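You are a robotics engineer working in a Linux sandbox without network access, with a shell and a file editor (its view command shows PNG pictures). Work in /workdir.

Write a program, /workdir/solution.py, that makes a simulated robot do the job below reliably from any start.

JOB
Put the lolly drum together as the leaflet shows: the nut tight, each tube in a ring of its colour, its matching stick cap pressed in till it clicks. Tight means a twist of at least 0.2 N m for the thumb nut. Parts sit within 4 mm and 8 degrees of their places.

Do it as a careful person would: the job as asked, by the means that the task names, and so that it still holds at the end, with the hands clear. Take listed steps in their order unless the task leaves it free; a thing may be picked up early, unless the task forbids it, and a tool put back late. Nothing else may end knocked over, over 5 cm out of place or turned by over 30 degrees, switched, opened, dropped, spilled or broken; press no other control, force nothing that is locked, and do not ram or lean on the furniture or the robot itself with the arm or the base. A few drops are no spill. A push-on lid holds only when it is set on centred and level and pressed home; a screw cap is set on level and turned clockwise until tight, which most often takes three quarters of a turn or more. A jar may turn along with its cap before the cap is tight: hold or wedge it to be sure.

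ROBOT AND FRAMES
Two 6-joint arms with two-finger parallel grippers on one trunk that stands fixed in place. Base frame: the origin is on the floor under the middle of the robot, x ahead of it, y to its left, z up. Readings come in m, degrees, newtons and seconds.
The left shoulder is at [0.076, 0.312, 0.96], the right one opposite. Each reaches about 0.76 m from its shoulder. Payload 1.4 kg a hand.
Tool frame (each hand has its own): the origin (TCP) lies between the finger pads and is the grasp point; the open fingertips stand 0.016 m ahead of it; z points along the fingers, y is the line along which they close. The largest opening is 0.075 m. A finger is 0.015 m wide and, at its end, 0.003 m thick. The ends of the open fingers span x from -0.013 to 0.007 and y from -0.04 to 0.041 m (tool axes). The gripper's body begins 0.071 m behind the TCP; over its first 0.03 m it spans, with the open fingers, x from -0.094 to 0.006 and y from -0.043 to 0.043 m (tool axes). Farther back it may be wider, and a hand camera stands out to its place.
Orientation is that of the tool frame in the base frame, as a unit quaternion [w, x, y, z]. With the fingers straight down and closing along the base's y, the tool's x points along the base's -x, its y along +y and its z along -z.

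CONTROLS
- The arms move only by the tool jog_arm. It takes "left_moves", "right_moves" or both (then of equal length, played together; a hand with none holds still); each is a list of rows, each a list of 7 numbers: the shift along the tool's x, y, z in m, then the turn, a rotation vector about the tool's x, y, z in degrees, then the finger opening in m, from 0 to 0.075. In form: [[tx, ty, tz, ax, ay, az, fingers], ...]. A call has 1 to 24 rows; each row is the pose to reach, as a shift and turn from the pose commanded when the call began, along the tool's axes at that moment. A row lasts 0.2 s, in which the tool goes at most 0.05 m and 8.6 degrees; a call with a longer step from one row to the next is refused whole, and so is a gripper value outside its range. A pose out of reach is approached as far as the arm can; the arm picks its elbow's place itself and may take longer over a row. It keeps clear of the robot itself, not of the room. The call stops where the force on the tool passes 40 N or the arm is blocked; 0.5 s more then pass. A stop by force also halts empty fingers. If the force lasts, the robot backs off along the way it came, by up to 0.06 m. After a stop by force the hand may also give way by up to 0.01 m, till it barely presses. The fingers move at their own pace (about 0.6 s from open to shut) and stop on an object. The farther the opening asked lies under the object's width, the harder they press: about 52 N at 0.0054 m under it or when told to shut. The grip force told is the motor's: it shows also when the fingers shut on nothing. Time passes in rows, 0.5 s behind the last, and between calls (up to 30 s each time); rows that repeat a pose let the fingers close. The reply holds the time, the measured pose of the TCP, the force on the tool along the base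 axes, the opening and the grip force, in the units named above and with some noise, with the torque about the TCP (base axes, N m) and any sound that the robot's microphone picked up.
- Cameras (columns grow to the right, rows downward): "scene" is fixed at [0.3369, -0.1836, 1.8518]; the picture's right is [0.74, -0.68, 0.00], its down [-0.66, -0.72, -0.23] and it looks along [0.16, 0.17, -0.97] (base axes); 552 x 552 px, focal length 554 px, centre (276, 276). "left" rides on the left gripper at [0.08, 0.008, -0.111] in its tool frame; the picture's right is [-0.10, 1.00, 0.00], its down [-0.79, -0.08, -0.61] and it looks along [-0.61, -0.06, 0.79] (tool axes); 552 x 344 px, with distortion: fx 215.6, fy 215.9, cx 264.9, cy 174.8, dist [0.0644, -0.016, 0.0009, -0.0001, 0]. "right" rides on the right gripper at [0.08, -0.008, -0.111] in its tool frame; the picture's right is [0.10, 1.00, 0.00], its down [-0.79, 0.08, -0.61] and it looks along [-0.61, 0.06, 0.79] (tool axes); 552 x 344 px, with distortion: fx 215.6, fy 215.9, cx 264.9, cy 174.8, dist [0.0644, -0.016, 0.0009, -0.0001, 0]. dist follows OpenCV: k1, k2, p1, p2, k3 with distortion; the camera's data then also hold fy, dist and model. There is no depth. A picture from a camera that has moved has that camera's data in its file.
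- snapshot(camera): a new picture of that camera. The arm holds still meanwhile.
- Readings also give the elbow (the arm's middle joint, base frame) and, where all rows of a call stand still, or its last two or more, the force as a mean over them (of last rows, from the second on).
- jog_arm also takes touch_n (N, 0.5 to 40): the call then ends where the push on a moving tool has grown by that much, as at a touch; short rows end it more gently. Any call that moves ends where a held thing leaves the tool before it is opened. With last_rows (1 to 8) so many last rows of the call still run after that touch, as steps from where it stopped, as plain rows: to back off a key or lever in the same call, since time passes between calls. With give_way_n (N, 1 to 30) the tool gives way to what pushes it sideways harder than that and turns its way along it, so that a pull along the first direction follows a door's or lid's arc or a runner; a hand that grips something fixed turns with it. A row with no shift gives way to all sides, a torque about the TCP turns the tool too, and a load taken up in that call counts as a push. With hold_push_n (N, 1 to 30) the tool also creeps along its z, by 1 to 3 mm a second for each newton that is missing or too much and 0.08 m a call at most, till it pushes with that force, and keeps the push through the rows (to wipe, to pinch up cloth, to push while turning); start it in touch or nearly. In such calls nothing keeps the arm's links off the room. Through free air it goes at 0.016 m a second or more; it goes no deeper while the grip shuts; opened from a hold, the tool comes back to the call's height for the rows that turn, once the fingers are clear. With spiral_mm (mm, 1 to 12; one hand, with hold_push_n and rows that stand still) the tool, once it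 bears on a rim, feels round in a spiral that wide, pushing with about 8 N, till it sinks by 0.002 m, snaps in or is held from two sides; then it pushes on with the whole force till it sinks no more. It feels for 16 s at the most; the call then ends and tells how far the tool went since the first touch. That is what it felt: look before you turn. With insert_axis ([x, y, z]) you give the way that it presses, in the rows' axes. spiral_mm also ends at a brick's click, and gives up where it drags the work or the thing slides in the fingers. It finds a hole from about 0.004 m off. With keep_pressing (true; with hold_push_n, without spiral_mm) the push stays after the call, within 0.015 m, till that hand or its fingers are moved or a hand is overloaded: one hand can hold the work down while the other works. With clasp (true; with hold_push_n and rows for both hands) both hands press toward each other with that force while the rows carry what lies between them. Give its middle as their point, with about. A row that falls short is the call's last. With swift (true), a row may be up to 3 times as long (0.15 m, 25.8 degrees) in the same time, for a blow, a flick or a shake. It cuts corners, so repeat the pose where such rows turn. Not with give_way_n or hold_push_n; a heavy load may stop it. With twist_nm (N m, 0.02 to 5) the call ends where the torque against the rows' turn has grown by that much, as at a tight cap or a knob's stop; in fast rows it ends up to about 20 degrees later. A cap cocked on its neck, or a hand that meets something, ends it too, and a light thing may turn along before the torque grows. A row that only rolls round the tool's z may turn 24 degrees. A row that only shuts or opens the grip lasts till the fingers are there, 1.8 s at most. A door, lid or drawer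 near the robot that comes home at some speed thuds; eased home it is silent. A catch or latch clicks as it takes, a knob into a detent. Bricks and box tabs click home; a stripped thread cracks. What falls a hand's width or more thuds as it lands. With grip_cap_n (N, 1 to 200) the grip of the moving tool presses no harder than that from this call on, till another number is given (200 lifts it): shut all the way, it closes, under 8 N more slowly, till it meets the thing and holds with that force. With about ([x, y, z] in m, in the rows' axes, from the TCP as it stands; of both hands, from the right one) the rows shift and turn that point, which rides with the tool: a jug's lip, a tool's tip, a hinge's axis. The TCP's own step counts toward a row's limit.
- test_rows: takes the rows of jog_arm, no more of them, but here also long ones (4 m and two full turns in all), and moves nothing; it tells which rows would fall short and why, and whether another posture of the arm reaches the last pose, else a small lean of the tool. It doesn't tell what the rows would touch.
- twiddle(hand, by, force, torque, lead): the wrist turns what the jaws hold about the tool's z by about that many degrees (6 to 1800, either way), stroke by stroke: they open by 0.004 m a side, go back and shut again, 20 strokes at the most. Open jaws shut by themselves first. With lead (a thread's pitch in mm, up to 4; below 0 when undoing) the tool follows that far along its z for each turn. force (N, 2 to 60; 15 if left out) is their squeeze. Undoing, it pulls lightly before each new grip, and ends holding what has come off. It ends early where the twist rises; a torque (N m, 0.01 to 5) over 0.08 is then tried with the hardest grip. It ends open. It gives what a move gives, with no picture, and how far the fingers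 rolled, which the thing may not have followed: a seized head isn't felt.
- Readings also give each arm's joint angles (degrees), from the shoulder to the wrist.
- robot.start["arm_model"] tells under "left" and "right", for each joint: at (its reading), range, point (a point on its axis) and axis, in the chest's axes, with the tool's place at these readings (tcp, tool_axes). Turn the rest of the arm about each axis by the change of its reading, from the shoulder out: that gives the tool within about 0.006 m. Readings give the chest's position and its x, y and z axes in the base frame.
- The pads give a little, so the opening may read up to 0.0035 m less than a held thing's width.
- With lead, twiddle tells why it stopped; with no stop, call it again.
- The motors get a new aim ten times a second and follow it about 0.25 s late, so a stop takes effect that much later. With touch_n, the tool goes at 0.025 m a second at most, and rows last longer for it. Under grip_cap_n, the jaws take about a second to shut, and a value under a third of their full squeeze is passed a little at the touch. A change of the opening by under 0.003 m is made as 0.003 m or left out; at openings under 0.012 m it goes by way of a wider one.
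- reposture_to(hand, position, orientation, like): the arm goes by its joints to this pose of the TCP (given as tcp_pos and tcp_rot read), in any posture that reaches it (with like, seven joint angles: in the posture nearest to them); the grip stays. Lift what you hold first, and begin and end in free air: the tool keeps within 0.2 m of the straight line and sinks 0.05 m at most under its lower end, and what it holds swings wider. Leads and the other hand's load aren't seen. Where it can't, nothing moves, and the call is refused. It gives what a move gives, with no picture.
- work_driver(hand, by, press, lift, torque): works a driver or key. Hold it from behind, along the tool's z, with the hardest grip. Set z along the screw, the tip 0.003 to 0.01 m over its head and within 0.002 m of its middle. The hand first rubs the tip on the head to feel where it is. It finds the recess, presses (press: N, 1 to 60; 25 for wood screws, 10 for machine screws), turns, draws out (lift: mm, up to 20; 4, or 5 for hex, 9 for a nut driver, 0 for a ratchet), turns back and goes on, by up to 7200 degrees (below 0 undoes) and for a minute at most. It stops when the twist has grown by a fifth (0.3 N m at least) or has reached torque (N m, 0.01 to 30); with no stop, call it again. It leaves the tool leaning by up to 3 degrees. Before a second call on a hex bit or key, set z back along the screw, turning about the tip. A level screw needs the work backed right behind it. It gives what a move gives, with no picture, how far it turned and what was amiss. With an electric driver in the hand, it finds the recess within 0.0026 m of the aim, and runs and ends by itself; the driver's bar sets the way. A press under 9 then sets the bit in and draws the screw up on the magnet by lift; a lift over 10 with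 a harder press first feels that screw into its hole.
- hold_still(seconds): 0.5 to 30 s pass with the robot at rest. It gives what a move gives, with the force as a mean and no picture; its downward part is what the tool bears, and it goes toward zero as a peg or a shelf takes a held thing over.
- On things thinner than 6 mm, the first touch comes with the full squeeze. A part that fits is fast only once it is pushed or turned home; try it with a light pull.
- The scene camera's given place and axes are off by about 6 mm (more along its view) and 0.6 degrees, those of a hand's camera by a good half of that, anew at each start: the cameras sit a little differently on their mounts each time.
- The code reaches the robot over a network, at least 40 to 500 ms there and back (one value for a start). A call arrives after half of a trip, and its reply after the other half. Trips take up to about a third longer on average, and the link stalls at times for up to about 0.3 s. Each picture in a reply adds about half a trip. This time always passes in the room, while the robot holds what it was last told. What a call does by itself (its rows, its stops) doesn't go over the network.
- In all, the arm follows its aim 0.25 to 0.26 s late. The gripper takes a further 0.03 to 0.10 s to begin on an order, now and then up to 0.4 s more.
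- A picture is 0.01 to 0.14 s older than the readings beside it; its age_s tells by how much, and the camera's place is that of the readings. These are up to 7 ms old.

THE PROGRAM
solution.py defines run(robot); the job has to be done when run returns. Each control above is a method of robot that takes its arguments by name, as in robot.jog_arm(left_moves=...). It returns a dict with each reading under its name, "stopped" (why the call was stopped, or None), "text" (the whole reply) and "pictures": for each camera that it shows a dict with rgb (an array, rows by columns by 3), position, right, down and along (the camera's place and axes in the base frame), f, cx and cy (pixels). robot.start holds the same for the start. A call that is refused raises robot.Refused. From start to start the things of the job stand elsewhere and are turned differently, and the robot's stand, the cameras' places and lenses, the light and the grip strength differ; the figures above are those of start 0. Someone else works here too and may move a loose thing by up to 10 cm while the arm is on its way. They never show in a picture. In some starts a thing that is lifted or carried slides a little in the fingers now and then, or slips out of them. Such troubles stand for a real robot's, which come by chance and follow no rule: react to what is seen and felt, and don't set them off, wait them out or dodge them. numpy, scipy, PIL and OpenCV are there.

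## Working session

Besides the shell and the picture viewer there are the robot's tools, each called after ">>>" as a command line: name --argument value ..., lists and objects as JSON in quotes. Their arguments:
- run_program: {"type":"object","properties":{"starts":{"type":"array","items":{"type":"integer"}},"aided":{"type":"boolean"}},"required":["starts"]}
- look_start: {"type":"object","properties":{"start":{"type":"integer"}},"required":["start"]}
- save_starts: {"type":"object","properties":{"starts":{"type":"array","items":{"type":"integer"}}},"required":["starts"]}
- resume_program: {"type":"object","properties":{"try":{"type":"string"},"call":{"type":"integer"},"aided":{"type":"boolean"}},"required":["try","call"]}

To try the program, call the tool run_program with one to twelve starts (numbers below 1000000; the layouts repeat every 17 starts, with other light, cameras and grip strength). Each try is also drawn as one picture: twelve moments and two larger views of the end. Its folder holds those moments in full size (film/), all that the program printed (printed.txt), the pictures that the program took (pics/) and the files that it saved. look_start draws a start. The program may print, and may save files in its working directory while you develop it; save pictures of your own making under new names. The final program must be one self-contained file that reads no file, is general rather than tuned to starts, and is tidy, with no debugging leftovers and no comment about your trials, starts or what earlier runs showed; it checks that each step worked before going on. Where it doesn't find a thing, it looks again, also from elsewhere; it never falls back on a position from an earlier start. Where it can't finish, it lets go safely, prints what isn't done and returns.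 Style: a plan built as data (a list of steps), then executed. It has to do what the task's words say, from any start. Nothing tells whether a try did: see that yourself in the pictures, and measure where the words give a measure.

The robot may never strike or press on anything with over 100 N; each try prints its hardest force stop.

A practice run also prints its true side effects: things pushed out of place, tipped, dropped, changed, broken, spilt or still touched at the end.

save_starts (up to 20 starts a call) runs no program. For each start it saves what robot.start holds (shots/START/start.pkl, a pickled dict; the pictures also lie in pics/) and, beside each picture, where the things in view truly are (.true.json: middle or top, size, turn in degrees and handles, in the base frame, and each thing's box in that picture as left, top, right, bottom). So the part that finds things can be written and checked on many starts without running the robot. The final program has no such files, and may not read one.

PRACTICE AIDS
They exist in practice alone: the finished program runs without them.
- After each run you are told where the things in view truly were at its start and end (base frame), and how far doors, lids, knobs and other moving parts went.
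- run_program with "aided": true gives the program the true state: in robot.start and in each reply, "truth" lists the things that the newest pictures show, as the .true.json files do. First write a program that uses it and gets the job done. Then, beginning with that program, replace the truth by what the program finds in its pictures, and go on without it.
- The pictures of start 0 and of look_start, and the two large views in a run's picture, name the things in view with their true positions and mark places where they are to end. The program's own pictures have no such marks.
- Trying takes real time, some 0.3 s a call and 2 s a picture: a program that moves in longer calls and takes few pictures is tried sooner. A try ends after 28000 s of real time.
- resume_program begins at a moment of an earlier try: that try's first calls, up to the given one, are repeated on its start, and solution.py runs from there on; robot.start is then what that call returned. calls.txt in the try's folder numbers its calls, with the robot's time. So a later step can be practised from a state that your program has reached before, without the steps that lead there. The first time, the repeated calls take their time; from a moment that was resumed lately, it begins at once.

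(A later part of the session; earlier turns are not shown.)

```bash
cd /workdir && cat dev/d_job.py | sed -n 380,710p
```

```text
        self.things['plate'] = Body(PLATE, arm.placed(held).p, rot_z(seen.yaw))
        self.let_go(arm, 0.06)
        off = locate(self.right.view(), [seen], slide=6).p - drum.at((0, 0, RIM))
        note('plate sits', mm(off))  #DEV
        if np.linalg.norm(off) > 0.005:
            raise Trouble('the plate has not stayed on the drum')
        self.done.add('plate')
        self.park(self.right)

    # The nut.

    def berth(self):
        """Where the drum is best worked on: near both arms, and reached without touching a rack."""
        start = self.things['plate'].p
        ends = np.array([(x, y, start[2]) for x in np.arange(0.47, 0.6, 0.005) for y in np.arange(-0.06, 0.16, 0.005)])
        paths = start + np.linspace(0.3, 1, 9)[:, None, None] * (ends - start)
        cost = np.max([np.hypot(*(ends - arm.base)[:, :2].T) for arm in (self.left, self.right)], 0)
        for name, kind in KINDS.items():
            outside = np.maximum(np.abs((paths - self.things[name].p) @ self.things[name].R)[..., :2] - kind['half'], 0)
            cost += 6 * np.maximum(DRUM_RADIUS + 0.02 - np.linalg.norm(outside, axis=2).min(0), 0)
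        return ends[cost.argmin()]

    def take_nut(self):
        arm, nut = self.left, self.things['nut']
        if arm.load is not None or 'nut' in self.done:
            return
        stud = self.berth() + STUD_TIP + 0.02 * level(0)
        heading, tilt = self.choose(arm, nut.p + 0.018 * UP, 0.05, range(10, 56, 2),
                                    also=lambda h, t: arm.reaches(stud + 0.05 * UP, attitude(bearing(stud - arm.base), t)))
        R, grip, arm.grip = attitude(heading, tilt), (tip_depth(tilt) + 0.004) * UP - 0.003 * level(heading), 0.05
        arm.travel(nut.p + grip + 0.065 * UP - 0.02 * level(heading), R, CLEAR)
        nut = locate(arm.view(), [nut], least=0.45, turn=UPRIGHT, **WIDE)
        self.grasp(arm, nut, grip, R, 0.029, turn=UPRIGHT)
        self.lift(arm, 0.02)

    def pull_drum(self, slack=0.02):
        """Drag the drum by the hub to its berth, with a free hand."""
        arm, plate = self.right if self.right.load is None else self.left, self.things['plate']
        self.take_nut()
        self.done.add('pulled')
        if flat(self.berth() - plate.p) < slack:
            return
        self.park(self.other(arm))
        heading, tilt = self.choose(arm, plate.at(0.03 * UP), 0.06, range(16, 56, 2))
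        R, arm.grip = attitude(heading, tilt), 0.06
        arm.travel(plate.at(0.09 * UP) - 0.02 * level(heading), R, CLEAR)
        self.sight_plate(arm, 60)
        plate = self.things['plate']
        shift = self.berth() - plate.p
        arm.reach(plate.at((PLATE_TOP + tip_depth(tilt) + 0.006) * UP), R, via=[(plate.at(0.07 * UP), R)], pace=0.01, across=0.002)
        arm.fingers(0.0)
        note('hub', arm.opening)  #DEV
        if abs(arm.opening - 0.038) > 0.004:
            raise Trouble('the fingers did not close on the hub')
        start, goal = arm.p.copy(), arm.p + shift * (1 + 0.01 / flat(shift))
        for force in (10.0, 13.0, 16.0, 20.0):
            way = (goal - arm.p) * (1, 1, 0)
            if way @ shift < 0.012 * flat(shift):
                break
            arm.move(goal, R, pace=0.012, free=False, pull=force * way / flat(way))
            note('pulled', mm(arm.p - goal), arm.force, np.degrees(rotvec(arm.R @ R.T)))  #DEV
        self.things['plate'] = plate.moved((arm.p - start) * (1, 1, 0))
        self.let_go(arm, 0.06, 0.06)
        self.sight_plate(arm, 40)
        if flat(self.things['plate'].p - plate.p - shift) > 0.04:
            raise Trouble('the drum did not come along')

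    def start_nut(self):
        arm = self.left
        if 'nut' in self.done:
            return
        self.take_nut()
        self.approach(arm, STUD_TIP, 0.05, STUD_TIP[2] + 0.02)
        self.insert(arm, STUD_TIP, 0.007, 0.0007)
        self.done.add('nut')
        self.let_go(arm, 0.05, 0.02)
        self.nut_gap(20)

    def sweep(self, spot):
        """The tilt and the headings, clockwise, of a long stroke round a spot."""
        arm, options = self.left, []
        ahead = bearing(spot - arm.base)
        for tilt in range(8, 50, 2):
            ends = []
            for way in (1, -1):
                turn = 0
                while turn < 80 and all(arm.reaches(spot + rise * UP, attitude(ahead + way * (turn + 5), tilt)) for rise in (0, 0.015)):
                    turn += 5
                ends.append(ahead + way * turn)
            options.append((ends[0] - ends[1] - 1.5 * tilt, tilt, *ends))
        note('sweep', np.round(max(options)))  #DEV
        _, tilt, first, last = max(options)
        if first - last < 50:
            raise Trouble('the nut is too far off to be turned')
        return tilt, first, last

    def nut_gap(self, slide):
        """How far the nut stands above the hub."""
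        view = self.sight_plate(self.left, slide)
        hub = self.things['plate'].at(HUB_TOP * UP)
        nut = locate(view, [Body(NUT, hub + 0.003 * UP)], least=0.3, shift=(0.0005, 0.0005, 0.004), turn=UPRIGHT)
        note('nut gap', mm(nut.p - hub), round(self.things['plate'].yaw, 1), self.robot.true('nut'), self.robot.true('lolly drum'))  #DEV
        return nut.p[2] - hub[2]

    def tighten_nut(self):
        """Turn the nut stroke by stroke till it sits on the hub and resists the wrist."""
        arm = self.left
        tilt, first, last = self.sweep(self.things['plate'].at((HUB_TOP + 0.022) * UP))
        arm.grip = 0.05
        arm.travel(self.things['plate'].at((HUB_TOP + 0.055) * UP), attitude(first, tilt), CLEAR if self.aside else 0.9)
        gap, headings = self.nut_gap(60), np.linspace(first, last, 11)
        knurl = attitude(0, tilt).T @ np.array([0.003, 0, -0.008])
        for stroke in range(40):
            spot = self.things['plate'].at((HUB_TOP + max(gap, 0.0) + tip_depth(tilt) - 0.004) * UP)
            poses = [(spot - attitude(h, tilt) @ knurl, attitude(h, tilt)) for h in headings]
            arm.reach(spot, poses[0][1], knurl, pace=0.015, across=0.002, height=0.0015)
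            arm.fingers(0.0)
            if abs(arm.opening - 0.029) > 0.004:
                raise Trouble('the fingers did not close on the nut')
            o = arm.opening  #DEV
            span = 10 if gap > 0.001 else 2
            for k in range(1, 11, span):
                arm.move(*poses[k + span - 1], via=poses[k:k + span - 1], pace=0.04, free=False)
                note('stroke', stroke, o, mm(arm.at(knurl) - spot), np.degrees(rotvec(arm.R @ poses[k + span - 1][1].T)), arm.force, arm.torque * 100)  #DEV
                twist = arm.torque[2]
                if twist > TIGHT or arm.opening < 0.02:
                    break
            arm.relax()
            arm.fingers(0.05)
            back = [pose for pose, h in zip(poses, headings) if wrap(h - bearing(-arm.R[:, 0])) > 5][::-1] or poses[:1]
            arm.move(*back[-1], via=back[:-1], pace=0.04)
            gap = self.nut_gap(15)
            if twist > TIGHT and gap < 0.002:
                break
        else:
            raise Trouble('the nut does not get tight')
        arm.move(arm.p + 0.04 * UP)

    # Tubes and caps.

    @staticmethod
    def grip_on(name, heading, tilt):
        """Where the TCP lies from the foot of a tube or cap that it holds."""
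        return rot_z(heading) @ KINDS[name]['tips'] - attitude(heading, tilt) @ TIP

    def fetch(self, arm, name, ring):
        """Take a part of the ring's colour from its rack, held so that it can go to its seat."""
        kind, rack, colour = KINDS[name], self.rack(name), RINGS[ring][1]
        slot = min((k for k, paint in self.stock[name].items() if paint == colour), key=lambda k: flat(rack.at(kind['slots'][k]) - arm.base))
        top, goal = (p + self.grip_on(name, 0, 30)[2] * UP for p in (rack.at(kind['slots'][slot]), self.seated(name, ring).p))
        ahead = bearing(top - arm.base)
        _, tilt = self.choose(arm, goal, kind['opening'], range(14, 56, 2), also=lambda h, t: (
            arm.reaches(goal + 0.085 * UP, attitude(h, t)) and arm.reaches(top + 0.07 * UP, attitude(ahead, t))))
        heading, _ = self.choose(arm, top, kind['opening'], [tilt])
        R, arm.grip = attitude(heading, tilt), kind['opening']
        self.park(self.other(arm))
        arm.travel(top + 0.06 * UP - 0.01 * level(heading), R, CLEAR)
        view = arm.view()
        many = name == 'tubes' or len(self.stock[name]) > 3
        self.things[name] = rack = locate(view, [rack], least=0.45, turn=(5, 5, 10) if many else (0.3, 0.3, 2), **WIDE)
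        if many:
            arm.level_by(view, rack)
        part = Body(kind['make'](colour, sunk=kind['sunk']), rack.at(kind['slots'][slot]))
        self.grasp(arm, part, self.grip_on(name, heading, tilt), R, kind['width'], [self.rack(name, slot)],
                   shift=(0.001, 0.004, 0.003), turn=UPRIGHT)
        arm.load.pieces, self.taken = kind['make'](colour), (name, slot, ring)
        del self.stock[name][slot]
        self.lift(arm, kind['sunk'] + 0.015)
        trick(self, arm, name)  #DEV

    def bring(self, arm, name, height):
        """Carry a part to a height over the farthest ring that lacks one; gives the ring."""
        kind = KINDS[name]
        if arm.load is None:
            rings = [k for k in range(6) if k not in self.filled[name]]
            self.fetch(arm, name, max(rings, key=lambda k: flat(self.seated(name, k).p - arm.base)))
        ring = self.taken[2]
        self.approach(arm, RINGS[ring][0] + height * UP, kind['opening'], kind['seat'] + self.grip_on(name, 0, 30)[2])
        return ring

    def check_seat(self, view, name, ring):
        off = self.sight_seated(view, name, ring).p - self.seated(name, ring).p
        note(name[:-1] + ' sits', mm(off), self.robot.near(self.seated(name, ring)))  #DEV
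        if np.linalg.norm(off) > 0.0035:
            raise Trouble('the part does not sit in its place')

    def set_tube(self, count):
        arm = self.right
        if len(self.filled['tubes']) < count:
            ring = self.bring(arm, 'tubes', PLATE_TOP)
            foot = arm.local(self.insert(arm, RINGS[ring][0] + PLATE_TOP * UP, 0.012, 0.0025)[1].p)
            seat = self.seated('tubes', ring).p
            arm.move(seat + 0.001 * UP - arm.R @ foot, pace=0.015, free=False)
            note('down', mm(arm.at(foot) - seat), arm.force)  #DEV
            self.filled['tubes'].append(ring)
            self.let_go(arm, KINDS['tubes']['opening'])
            view = self.sight_plate(arm)
        else:
            view = self.overlook(arm, self.filled['tubes'][-1])
        self.check_seat(view, 'tubes', self.filled['tubes'][-1])

    def regrip_cap(self, ring):
        """Take hold of a cap that stands loose in its tube, and raise its plug out of the mouth."""
        arm, kind = self.left, KINDS['caps']
        arm.grip = kind['opening']
        part = self.sight_seated(self.overlook(arm, ring), 'caps', ring)
        heading, tilt = self.choose(arm, part.p + self.grip_on('caps', 0, 30)[2] * UP, kind['opening'], range(14, 56, 2))
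        self.grasp(arm, part, self.grip_on('caps', heading, tilt), attitude(heading, tilt), kind['width'],
                   [self.assembly(('caps', ring))], shift=(0.001, 0.004, 0.003), turn=UPRIGHT)
        arm.load.pieces = kind['make'](RINGS[ring][1])
        self.filled['caps'].remove(ring)
        self.lift(arm, 0.012)

    def set_cap(self, count):
        """Feed a cap's stick and plug into its tube, and press it till it clicks."""
        arm = self.left
        if self.clicked == count:
            return self.check_seat(self.overlook(arm, self.filled['caps'][-1]), 'caps', self.filled['caps'][-1])
        arm.heard = ''
        if len(self.filled['caps']) < count:
            ring = self.bring(arm, 'caps', MOUTH)
            view, held = self.insert(arm, RINGS[ring][0] + MOUTH * UP, 0.008, 0.003)
        else:
            ring = self.filled['caps'][-1]
            self.regrip_cap(ring)
            view, held = self.sight_both(arm)
        mouth = fit(view, self.seated('tubes', ring), [held, self.assembly(('tubes', ring))], shift=(0.001, 0.001, 0.0003), turn=UPRIGHT)
        mouth = mouth.at(TUBE_LENGTH * UP) - self.things['plate'].p
        mouth = np.array([*(mouth @ self.things['plate'].R)[:2], MOUTH])
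        note('mouth', mm(mouth - RINGS[ring][0]))  #DEV
        self.hover(arm, held, mouth, PLUG, 0.001)
        plug = arm.local(self.line_up(arm, mouth, PLUG, 0.0012)[1].at(PLUG * UP))
        arm.lower(arm.at(plug)[2] - self.things['plate'].at(mouth)[2] + 0.006, plug)
        self.filled['caps'].append(ring)
        arm.load = None
        for force in range(10, 35, 4):
            arm.bear(-force * UP, point=TIP)
            note('pressed', force, 0, mm(arm.at(TIP) - self.seated('caps', ring).at(FLANGE * UP)), arm.force)  #DEV
            if 'snap' in arm.heard:
                self.clicked = count
                break
        self.let_go(arm, KINDS['caps']['opening'], 0.04)
        if self.clicked < count:
            raise Trouble('the cap has not clicked')
        self.check_seat(self.sight_plate(arm), 'caps', ring)

    # Mishaps.

    def free_hands(self):
        """Open the hands that are shut without carrying anything."""
        reply = self.robot.hold_still(seconds=0.5)
        for arm in (self.left, self.right):
            arm.read(reply)
            if arm.load is not None and arm.opening < 0.005 or arm.load is None and arm.grip < 0.02:
                self.let_go(arm, min(arm.opening + 0.02, WIDEST), 0.04)

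    def recover(self):
        """Look over the table anew and find out what has become of a part that slipped."""
        self.free_hands()
        self.survey()
        if 'pulled' in self.done:
            self.pull_drum(0.04)
        if self.taken is not None:
            name, slot, ring = self.taken
            arm = self.right if name == 'tubes' else self.left
            if arm.load is None and len(self.stock[name]) + len(self.filled[name]) < 6:
                view = self.overlook(arm, ring)
                try:
                    self.sight_seated(view, name, ring, 0.6)
                    self.filled[name].append(ring)
                except Trouble:
                    self.stock[name][slot] = RINGS[ring][1]

    def finish(self):
        """Put back what is still held, and take the hands clear."""
        with suppress(Trouble, self.robot.Refused):
            self.free_hands()
        for arm in (self.left, self.right):
            with suppress(Trouble, self.robot.Refused):
                if arm.load is not None:
                    p, R = arm.source
                    arm.travel(p + 0.06 * UP, R, CLEAR)
                    arm.settle(p + 0.06 * UP)
                    arm.move(p, R, pace=0.008, free=False)
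                    self.let_go(arm, min(arm.opening + 0.02, WIDEST))
            with suppress(Trouble, self.robot.Refused):
                self.park(arm)


# ---------------------------------------------------------------- the plan

PLAN = [('find the things on the table', Job.survey),
        ('put the plate on the post', Job.fit_plate),
        ('pick up the nut', Job.take_nut),
        ('draw the drum within reach of both hands', Job.pull_drum),
        ('set the nut on the stud', Job.start_nut),
        ('tighten the nut', Job.tighten_nut),
        *[(f'put tube {count} in a ring of its colour', Job.set_tube, count) for count in range(1, 7)],
        *[(f'press stick cap {count} into a tube of its colour', Job.set_cap, count) for count in range(1, 7)]]

# A step is tried once for each of these angles (degrees), by which the hands come from another side.
ATTEMPTS = (0.0, 20.0, -20.0, 35.0, -35.0)


def run(robot):
    robot = Spy(robot)  #DEV
    job = Job(robot)
    job, first = dev_start(job)  #DEV
    for number, (title, step, *details) in enumerate(PLAN):
        if number < first: continue  #DEV
        for job.aside in ATTEMPTS:
            note('=====', number, step.__name__, job.aside)  #DEV
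            try:
                if job.aside:
                    job.recover()
                step(job, *details)
                break
            except (Trouble, robot.Refused, ValueError) as trouble:
                note('TROUBLE', trouble, '@', _where()); robot.snapshot(camera='scene')  #DEV
                print(f'Trying to {title}: {trouble}.')
        else:
            job.finish()
            print('Not done: ' + '; '.join(title for title, *_ in PLAN[number:]) + '.')
            return
        save_state(job, str(number))  #DEV
    job.finish()
    print('The lolly drum is put together.')
```

```bash
cd /workdir && cat dev/a_geo.py dev/b_vis.py dev/b_fit.py dev/b_parts.py
```

```text
from contextlib import suppress

import cv2
import numpy as np
from scipy.spatial.transform import Rotation

UP = np.array([0.0, 0.0, 1.0])


# ---------------------------------------------------------------- geometry

def rot(vector):
    return Rotation.from_rotvec(vector).as_matrix()


def rotvec(matrix):
    return Rotation.from_matrix(matrix).as_rotvec()


def rot_z(degrees):
    return rot(UP * np.radians(degrees))


def level(heading):
    """The horizontal unit vector of a heading in degrees."""
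    return np.array([np.cos(np.radians(heading)), np.sin(np.radians(heading)), 0.0])


def bearing(vector):
    return np.degrees(np.arctan2(vector[1], vector[0]))


def cross(a, b):
    return np.array([a[1] * b[2] - a[2] * b[1], a[2] * b[0] - a[0] * b[2], a[0] * b[1] - a[1] * b[0]])


def between(a, b):
    """The smallest rotation that takes unit vector a to b."""
    axis = cross(a, b)
    return rot(axis * np.arctan2(np.linalg.norm(axis), a @ b) / max(np.linalg.norm(axis), 1e-12))


def attitude(heading, tilt):
    """Tool orientation: fingers close level and lean from straight down by tilt toward the heading."""
    return rot_z(heading) @ rot([0, -np.radians(tilt), 0]) @ np.diag([-1.0, 1.0, -1.0])


def wrap(angle, period=360.0):
    return (angle + period / 2) % period - period / 2


def flat(vector):
    return float(np.hypot(vector[0], vector[1]))


def ramp(x, zero, one):
    return np.clip((x - zero) / (one - zero), 0.0, 1.0)


class Trouble(Exception):
    """A step did not work out."""


# ---------------------------------------------------------------- pictures

COLOURS = ('red', 'green', 'orange')
TABLE_TINT, TABLE_BRIGHTNESS = np.array([0.76, 1.18, 1.06]), 0.52


class View:
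    """A picture with its camera, and maps of how much each pixel looks like each paint."""

    def __init__(self, picture):
        u, _, vt = np.linalg.svd(np.column_stack([picture['right'], picture['down'], picture['along']]))
        self.R, self.p = u @ vt, np.array(picture['position'], float)
        self.f = np.array([picture['f'], picture.get('fy', picture['f'])])
        self.c = np.array([picture['cx'], picture['cy']]) - 0.5
        self.dist = np.array(picture.get('dist', np.zeros(5)), float)
        rgb = np.asarray(picture['rgb'], np.float32) / 255
        self.size = np.array(rgb.shape[1::-1])
        self.hidden = np.zeros(rgb.shape[:2], np.float32)
        hue, sat, val = cv2.split(cv2.cvtColor(cv2.blur(rgb, (5, 5)), cv2.COLOR_RGB2HSV))
        table = (hue > 135) & (hue < 200) & (sat > 0.25) & (val > 0.15) & (rgb[..., 1] > 0.1)
        if table.mean() > 0.02:
            tint = np.median(rgb[table] / rgb[table].mean(1, keepdims=True), 0)
            gain = np.clip(TABLE_BRIGHTNESS / np.median(val[table]), 1.0, 2.2)
            rgb = rgb * (gain * np.clip((TABLE_TINT / tint) ** 0.7, 0.85, 1.18)).astype(np.float32)
        self.rgb = rgb
        hue, sat, val = cv2.split(cv2.cvtColor(cv2.GaussianBlur(rgb, (0, 0), 0.7), cv2.COLOR_RGB2HSV))
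        hue = (hue + 60) % 360 - 60
        lit = ramp(sat * val, 0.08, 0.2)
        self.maps = {
            'red': lit * ramp(sat, 0.25, 0.6) * ramp(hue, 22, 8) * ramp(hue, -35, -20),
            'orange': lit * ramp(sat, 0.25, 0.6) * ramp(hue, 8, 18) * ramp(hue, 46, 26),
            'green': lit * ramp(sat, 0.2, 0.5) * ramp(hue, 70, 100) * ramp(hue, 165, 145),
            'blue': lit * ramp(sat, 0.45, 0.7) * ramp(hue, 185, 197) * ramp(hue, 235, 220),
            'dark': ramp(val, 0.36, 0.14) * (1 - ramp(sat * val, 0.08, 0.16)),
            'steel': ramp(sat, 0.4, 0.15) * ramp(val, 0.15, 0.3),
            'table': ramp(sat, 0.15, 0.3) * ramp(hue, 145, 160) * ramp(hue, 200, 188),
            'bright': val}
        self.maps['pure orange'] = self.maps['orange'] * (0.3 + 1.4 * sat ** 2)
        self.maps['painted'] = np.max([self.maps[colour] for colour in COLOURS], 0)

    def distort(self, xy):
        k1, k2, p1, p2, k3 = self.dist
        x, y = xy[..., 0], xy[..., 1]
        r2 = np.minimum(x * x + y * y, 3.5)
        k = 1 + r2 * (k1 + r2 * (k2 + r2 * k3))
        return np.stack([x * k + 2 * p1 * x * y + p2 * (r2 + 2 * x * x),
                         y * k + p1 * (r2 + 2 * y * y) + 2 * p2 * x * y], -1)

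    def project(self, points):
        q = (points - self.p) @ self.R
        return self.distort(q[..., :2] / np.maximum(q[..., 2:], 1e-3)) * self.f + self.c

    def rays(self, pixels):
        want = (pixels - self.c) / self.f
        xy = want.copy()
        for _ in range(6):
            xy += want - self.distort(xy)
        return np.concatenate([xy, np.ones_like(xy[..., :1])], -1) @ self.R.T

    def shows(self, pixels, margin=3):
        inside = np.all((pixels > margin) & (pixels < self.size - 1 - margin), -1)
        return inside & (self.sample(self.hidden, pixels) < 0.5)

    @staticmethod
    def sample(image, pixels):
        xy = np.clip(pixels, -1e4, 1e4).astype(np.float32)
        values = cv2.remap(image, xy.reshape(len(xy), -1, 2), None, cv2.INTER_LINEAR, borderMode=cv2.BORDER_REPLICATE)
        return values.reshape(xy.shape[:-1] + image.shape[2:])

    def paint(self, name, points):
        return self.sample(self.maps[name], self.project(points))
class Body:
    """Upright cylinders (x, y, radius, foot, top, paint) that move as one."""

    def __init__(self, pieces, p, R=np.eye(3)):
        self.pieces, self.p, self.R = pieces, np.array(p, float), R
        self.seen, self.support = 0, 0.0

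    def at(self, local):
        return self.p + np.asarray(local) @ self.R.T

    def moved(self, shift):
        return Body(self.pieces, self.p + shift, self.R)

    def turned(self, turn, pivot=0.0):
        """The body, turned about the point of its axis at the height of pivot."""
        return Body(self.pieces, self.at(pivot * UP) - turn @ self.R @ (pivot * UP), turn @ self.R)

    @property
    def yaw(self):
        return np.degrees(np.arctan2(self.R[1, 0], self.R[0, 0]))

    @property
    def tilt(self):
        return np.degrees(np.arccos(min(self.R[2, 2], 1.0)))

    def depths(self, origin, rays):
        """How far along each ray each piece is met (inf where it is missed)."""
        x, y, r, z0, z1 = np.array([piece[:5] for piece in self.pieces]).T
        o, d = (origin - self.p) @ self.R, rays @ self.R
        dx, dy, dz = (d[:, k:k + 1] for k in range(3))
        ox, oy, dz = o[0] - x, o[1] - y, dz + 1e-12
        a, b = dx * dx + dy * dy + 1e-12, ox * dx + oy * dy
        square = b * b - a * (ox * ox + oy * oy - r * r)
        root = np.sqrt(np.maximum(square, 0))
        ta, tb = (z0 - o[2]) / dz, (z1 - o[2]) / dz
        near = np.maximum((-b - root) / a, np.minimum(ta, tb))
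        far = np.minimum((-b + root) / a, np.maximum(ta, tb))
        return np.where((square > 0) & (near <= far) & (near > 0), near, np.inf)

    def outline(self, view, others=(), spacing=2.5):
        """Visible edge points: body coordinates, picture normals, paints inside and outside."""
        eye = (view.p - self.p) @ self.R
        points, tangents, outward, owner = [], [], [], []
        for k, (x, y, r, z0, z1, paint) in enumerate(self.pieces):
            if paint == 'blind':
                continue
            step = spacing * np.linalg.norm(eye - (x, y, z1)) / view.f[0]
            a = np.linspace(0, 2 * np.pi, int(np.clip(2 * np.pi * r / step, 12, 160)), endpoint=False)
            radial = np.stack([np.cos(a), np.sin(a), 0 * a], -1)
            for z in ([z1] if z1 - z0 < 5e-4 else [z0, z1]):
                points.append((x, y, z) + r * radial)
                tangents.append(np.cross(UP, radial))
                outward.append(radial)
                owner.append(np.full(len(a), k))
            gap = np.hypot(eye[0] - x, eye[1] - y)
            count = int(min((z1 - z0) * gap / np.linalg.norm(eye - (x, y, z1)) / step, 30))
            if count and gap > r:
                z = z0 + (np.arange(count) + 0.5) * (z1 - z0) / count
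                for sign in (-1, 1):
                    a = np.arctan2(eye[1] - y, eye[0] - x) + sign * np.arccos(r / gap)
                    side = np.array([np.cos(a), np.sin(a), 0])
                    points.append((x, y, 0) + r * side + np.outer(z, UP))
                    tangents.append(np.tile(UP, (count, 1)))
                    outward.append(np.tile(side, (count, 1)))
                    owner.append(np.full(count, k))
        points, tangents, outward, owner = map(np.concatenate, (points, tangents, outward, owner))
        pixels = view.project(self.at(points))
        depth = (self.at(points) - view.p) @ view.R[:, 2]
        along = view.project(self.at(points + 1e-4 * tangents)) - pixels
        normals = along[:, ::-1] * (1, -1) / (np.linalg.norm(along, axis=1, keepdims=True) + 1e-9)
        away = view.project(self.at(points + 1e-4 * outward)) - pixels
        normals *= np.where(np.sum(normals * away, 1, keepdims=True) < 0, -1, 1)
        bodies = [self, *others]
        paints = np.array([piece[5] for body in bodies for piece in body.pieces] + ['none'])

        def met(offset):
            rays = view.rays(pixels + offset * normals)
            table = np.hstack([body.depths(view.p, rays) for body in bodies] + [np.full((len(rays), 1), 99.0)])
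            return table.argmin(1), table.min(1)
        (inner, _), (outer, outer_depth) = met(-0.6), met(0.6)
        keep = view.shows(pixels) & (depth > 0.02) & (inner == owner) & (outer != owner)
        keep &= (outer_depth > depth - 0.004) & (paints[inner] != paints[outer])
        self.owner = owner[keep]  #DEV
        return points[keep], normals[keep], paints[inner][keep], paints[outer][keep]


def contrast(view, pixels, inner, outer):
    """For pixels across edges: a value that falls where the expected edge is, and whether there is one."""
    out = np.zeros(pixels.shape[:2], np.float32)
    known = np.zeros(len(pixels), bool)
    cues = [(inner == 'bore', 'bright', -2)]
    cues += [(side == paint.split()[-1], paint, sign) for side, sign in ((inner, 1), (outer, -1))
             for paint in ('red', 'green', 'pure orange', 'dark')]
    cues += [(inner == 'shiny', 'bright', 2), (outer == 'shiny', 'bright', -2)]
    for pick, paint, sign in cues:
        pick = pick & ~known
        if pick.any():
            out[pick] = sign * view.sample(view.maps[paint], pixels[pick])
            known |= pick
    return out, known


def find_edges(view, pixels, normals, inner, outer, reach):
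    """Where the edge truly lies along each normal (pixels), and how plain it is."""
    steps = np.arange(-reach - 3, reach + 3.1, 0.5)
    path = pixels[:, None] + steps[:, None] * normals[:, None]
    rgb = view.sample(view.rgb, path)
    value, known = contrast(view, path, inner, outer)
    change = 3.2 * np.linalg.norm(rgb[:, 4:-8] - rgb[:, 8:-4], axis=2)
    fall = value[:, 3:-9] - value[:, 9:-3]
    response = np.where(known[:, None], np.maximum(fall, 0) * np.sqrt(np.minimum(change, 1.5) + 0.1), change)
    offsets = steps[6:-6]
    response *= view.sample(view.hidden, path[:, 6:-6]) < 0.5
    best = np.argmax(np.minimum(response, 0.3 + 0.2 * response) * (1 - 0.3 * (offsets / reach) ** 2), 1)
    rows = np.arange(len(pixels))
    window = rgb[rows[:, None], best[:, None] + np.arange(1, 12)]
    way = window[:, 0] - window[:, -1]
    slope = np.maximum(np.einsum('nkc,nc->nk', window[:, :-2] - window[:, 2:], way), 0) ** 2 + 1e-15
    return offsets[best] + slope @ np.arange(-2, 2.1, 0.5) / slope.sum(1), ramp(response[rows, best], 0.05, 0.25)


def shift_onto(view, body, others, reach):
    """Slide the body across the picture to where its outline matches best."""
    points, normals, inner, outer = body.outline(view, others, spacing=5)
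    if len(points) < 8:
        return
    pixels = view.project(body.at(points))
    line = np.arange(-reach, reach + 1, 2.0)
    shifts = np.stack(np.meshgrid(line, line), -1).reshape(-1, 2)
    a, b = ((pixels + s * normals)[:, None] + shifts for s in (-2.5, 2.5))
    (inside, known), (outside, _) = contrast(view, a, inner, outer), contrast(view, b, inner, outer)
    change = 1.6 * np.linalg.norm(view.sample(view.rgb, a) - view.sample(view.rgb, b), axis=2)
    score = np.where(known[:, None], np.clip(inside - outside, -0.3, 0.6), np.minimum(change, 0.3))
    score = np.mean(score * view.shows(b), 0)
    best = shifts[np.argmax(score * (1 - 0.15 * np.sum(shifts ** 2, 1) / reach ** 2))]
    middle = body.at(points.mean(0))
    ray = view.rays(view.project(middle) + best)
    body.p = body.p + view.p + ray * np.linalg.norm(middle - view.p) / np.linalg.norm(ray) - middle


def fit(view, body, others=(), slide=0, reaches=(6, 4, 2.5, 2), shift=(0.02, 0.02, 0.02), turn=(5, 5, 10), pivot=0.0):
    """The body, moved to match the picture.

    Its axis at the height of pivot may be off by shift (m), and the body by turn (degrees); both are given for the
    level line of sight, the level line across it and the upright. Slide and reaches (pixels) say how far to search.
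    """
    pivot = pivot * UP
    p0, R0, body = body.at(pivot), body.R, body.moved(0.0)
    axes = np.kron(np.eye(2), rot_z(bearing(p0 - view.p)))
    prior = axes @ np.diag(1 / np.array([*shift, *np.radians(turn)]) ** 2) @ axes.T
    if slide:
        shift_onto(view, body, others, slide)
    for reach in reaches:
        points, normals, inner, outer = body.outline(view, others)
        if len(points) < 8:
            return body
        pixels = view.project(body.at(points))
        offset, weight = find_edges(view, pixels, normals, inner, outer, reach)
        target = np.sum(pixels * normals, 1) + offset
        for scale in (reach, reach / 2, reach / 3):
            world, centre = body.at(points), body.at(pivot)
            across = np.sum(view.project(world) * normals, 1)
            slope = np.stack([np.sum(view.project(world + e) * normals, 1) - across for e in 1e-5 * np.eye(3)], 1) / 1e-5
            J = np.hstack([slope, np.cross(world - centre, slope)])
            miss = target - across
            w = weight / (1 + (miss / scale) ** 2) ** 2 / 1.5 ** 2
            drift = np.concatenate([centre - p0, rotvec(body.R @ R0.T)])
            step = np.linalg.solve(J.T @ (J * w[:, None]) + prior, J.T @ (w * miss) - prior @ drift)
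            body.R = rot(step[3:]) @ body.R
            body.p = centre + step[:3] - body.R @ pivot
        miss = miss - J @ step
    good = (weight > 0.3) & (np.abs(miss) < 1.0)
    body.seen, body.support = int(good.sum()), good.mean()
    body.dbg = (points, normals, inner, outer, target, weight, miss)  #DEV
    body.spread = np.sqrt(np.diag(np.linalg.inv(J.T @ (J * w[:, None]) + prior)))  #DEV
    return body


def locate(view, guesses, others=(), least=0.5, slide=0, **options):
    """Where a thing stands: the first guess is fitted, and if that matches poorly, all are, searching wider."""
    found = fit(view, guesses[0], others, slide=slide, **options)
    if found.support < least + 0.15:
        wider = {**options, 'slide': max(slide, 24), 'reaches': (10, 8, 6, 4, 2.5, 2)}
        found = max([found] + [fit(view, guess, others, **wider) for guess in guesses], key=lambda body: body.support)
    if found.support < least or found.seen < 10:
        raise Trouble('a thing does not show where it was expected')
    return found
# ---------------------------------------------------------------- parts (origin: middle of the foot)

TABLE, WHOLE_TABLE = 0.72, ((0.37, 0.80), (-0.45, 0.50))
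DRUM_RADIUS, RIM, STUD_TOP = 0.0974, 0.0923, 0.134
PLATE_TOP, HUB_TOP = 0.004, 0.028
TUBE_LENGTH, COLLAR = 0.092, 0.0714
CAP_LENGTH, FLANGE, PLUG = 0.083, 0.0563, 0.046
NUT_HEIGHT = 0.016
SKIN = 1e-4
MIDDLE = np.zeros(3)

RINGS = [(0.066 * level(60 * k), COLOURS[k % 3]) for k in range(6)]
TUBE_SLOTS = [np.array([(k % 3 - 1) * 0.064, (0.5 - k // 3) * 0.064, 0.008]) for k in range(6)]
CAP_SLOTS = [np.array([(k % 3 - 1) * 0.054, (0.5 - k // 3) * 0.056, 0.010]) for k in range(6)]

DRUM = [(0, 0, DRUM_RADIUS, RIM - 0.003, RIM, 'shiny'), (0, 0, 0.0908, RIM, RIM + SKIN, 'inside'),
        (0, 0, 0.0032, 0.121, STUD_TOP, 'stud')]
PLATE = [(0, 0, 0.097, PLATE_TOP - SKIN, PLATE_TOP, 'steel'), (0, 0, 0.019, PLATE_TOP, HUB_TOP, 'hub'),
         (0, 0, 0.0043, HUB_TOP, HUB_TOP + SKIN, 'bore')]
PLATE += [(*spot[:2], radius, PLATE_TOP, PLATE_TOP + k * SKIN, paint) for spot, colour in RINGS
          for k, radius, paint in ((1, 0.0235, colour), (2, 0.0153, 'hole'))]
NUT = [(0, 0, 0.015, 0.007, NUT_HEIGHT, 'dark'), (0, 0, 0.0042, NUT_HEIGHT, NUT_HEIGHT + SKIN, 'bore'),
       (0, 0, 0.01, 0, 0.007, 'blind')]


def tube(colour, foot=MIDDLE, sunk=0.0):
    """A tube's pieces, without the length that is sunk in a hole."""
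    x, y, z = foot
    pieces = [(x, y, 0.017, z + COLLAR, z + TUBE_LENGTH, colour), (x, y, 0.013, z + max(sunk, 0.004), z + COLLAR, 'steel tube'),
              (x, y, 0.01015, z + TUBE_LENGTH, z + TUBE_LENGTH + SKIN, 'bore')]
    return pieces if sunk else pieces + [(x, y, 0.0095, z, z + 0.004, 'steel tube')]


def cap(colour, foot=MIDDLE, sunk=0.0):
    """A cap's pieces, without the length that is sunk in a hole."""
    x, y, z = foot
    pieces = [(x, y, 0.0153, z + FLANGE - 0.003, z + FLANGE, colour), (x, y, 0.0062, z + FLANGE, z + CAP_LENGTH - 0.0022, colour),
              (x, y, 0.004, z + CAP_LENGTH - 0.0022, z + CAP_LENGTH, colour)]
    return pieces if sunk else pieces + [(x, y, 0.0086, z + PLUG, z + FLANGE - 0.003, colour), (x, y, 0.0027, z + 0.0008, z + PLUG, colour)]


def circle(middle, radius, count=24):
    return np.asarray(middle) + radius * np.array([level(a) for a in np.arange(count) * 360 / count])


def colour_at(view, middle, radius):
    """The paint of a level ring."""
    return max(COLOURS, key=lambda colour: view.paint(colour, circle(middle, radius)).mean())


def label_yaw(view, drum):
    """The drum's yaw from its two blue labels, whose middles lie across the key of the post."""
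    turns = np.arange(-180, 180, 0.25)
    ring = circle((0, 0, 0), 1.0, len(turns)) @ rot_z(-180).T
    pixels = view.project(drum.at(0.093 * ring[:, None] + np.outer(np.arange(0.032, 0.069, 0.003), UP)))
    shown = view.shows(pixels) & (ring @ ((view.p - drum.p) @ drum.R) > 0.123)[:, None]
    blue = np.sum(view.sample(view.maps['blue'], pixels) * shown, 1) / np.maximum(shown.sum(1), 1)
    evidence = (shown.sum(1) > 4) * (blue - 0.35)
    yaws = np.arange(-90, 90, 0.25)
    scores = (np.abs(wrap(turns - yaws[:, None] - 90, 180)) < 60) @ evidence
    if scores.max() < 8:
        raise Trouble("the drum's label does not show")
    return drum.yaw + yaws[scores.argmax()]


# Things are found from above by circles (paint, middle, radius, weight) at one height.
DRUM_MARKS = [('steel', MIDDLE, 0.094, 0.5), ('steel', MIDDLE, 0.06, 0.5), ('table', MIDDLE, 0.08, -1), ('steel', MIDDLE, 0.108, -0.5),
              ('painted', MIDDLE, 0.066, -1), ('bright', MIDDLE, 0.094, 1), ('bright', MIDDLE, 0.102, -1)]
NUT_MARKS = [('table', MIDDLE, 0.024, 1), ('table', MIDDLE, 0.008, -1), ('painted', MIDDLE, 0.008, -1),
             ('bright', MIDDLE, 0.024, 1), ('bright', MIDDLE, 0.009, -1)]
RING_MARK = ((0.0195, 1), (0.006, -0.5), (0.031, -0.5))
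TUBE_MARK = ((0.0135, 1), (0.003, -0.33), (0.025, -0.67))
CAP_MARK = ((0.011, 0.5), (0.003, 0.5), (0.023, -1))


def marks(spots, mark):
    return [(paint, spot, radius, weight / len(spots)) for spot, paint in spots for radius, weight in mark]


def search(view, marks, height, taken, yaws, zone, cell=0.002):
    """The best place on the table for a pattern, outside the circles taken: middle, yaw and score."""
    border = int(0.12 / cell)
    x, y = np.meshgrid(*(np.arange(low - border * cell, high + border * cell, cell) for low, high in zone), indexing='ij')
    pixels = view.project(np.stack([x, y, np.full_like(x, TABLE + height)], -1))
    shown, rings = view.shows(pixels), {}
    for paint, radius in {(mark[0], mark[2]) for mark in marks}:
        span = np.arange(-int(radius / cell) - 2, int(radius / cell) + 3)
        kernel = ramp(np.abs(np.hypot(*np.meshgrid(span, span)) - radius / cell), 1.5, 0.5)
        rings[paint, radius] = cv2.filter2D(view.sample(view.maps[paint], pixels) * shown, -1, kernel / kernel.sum())
    x, y = x[border:-border, border:-border], y[border:-border, border:-border]
    barred = sum((np.hypot(x - p[0], y - p[1]) < radius for p, radius in taken), np.zeros(x.shape, np.float32))
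    best = (None, 0.0, -np.inf)
    for yaw in yaws:
        score = -9 * barred
        for paint, middle, radius, weight in marks:
            i, j = border + np.rint(rot_z(yaw) @ middle / cell).astype(int)[:2]
            score += weight * rings[paint, radius][i:i + x.shape[0], j:j + x.shape[1]]
        if score.max() > best[2]:
            best = (np.array([x.flat[score.argmax()], y.flat[score.argmax()], TABLE]), yaw, score.max())
    return best
```

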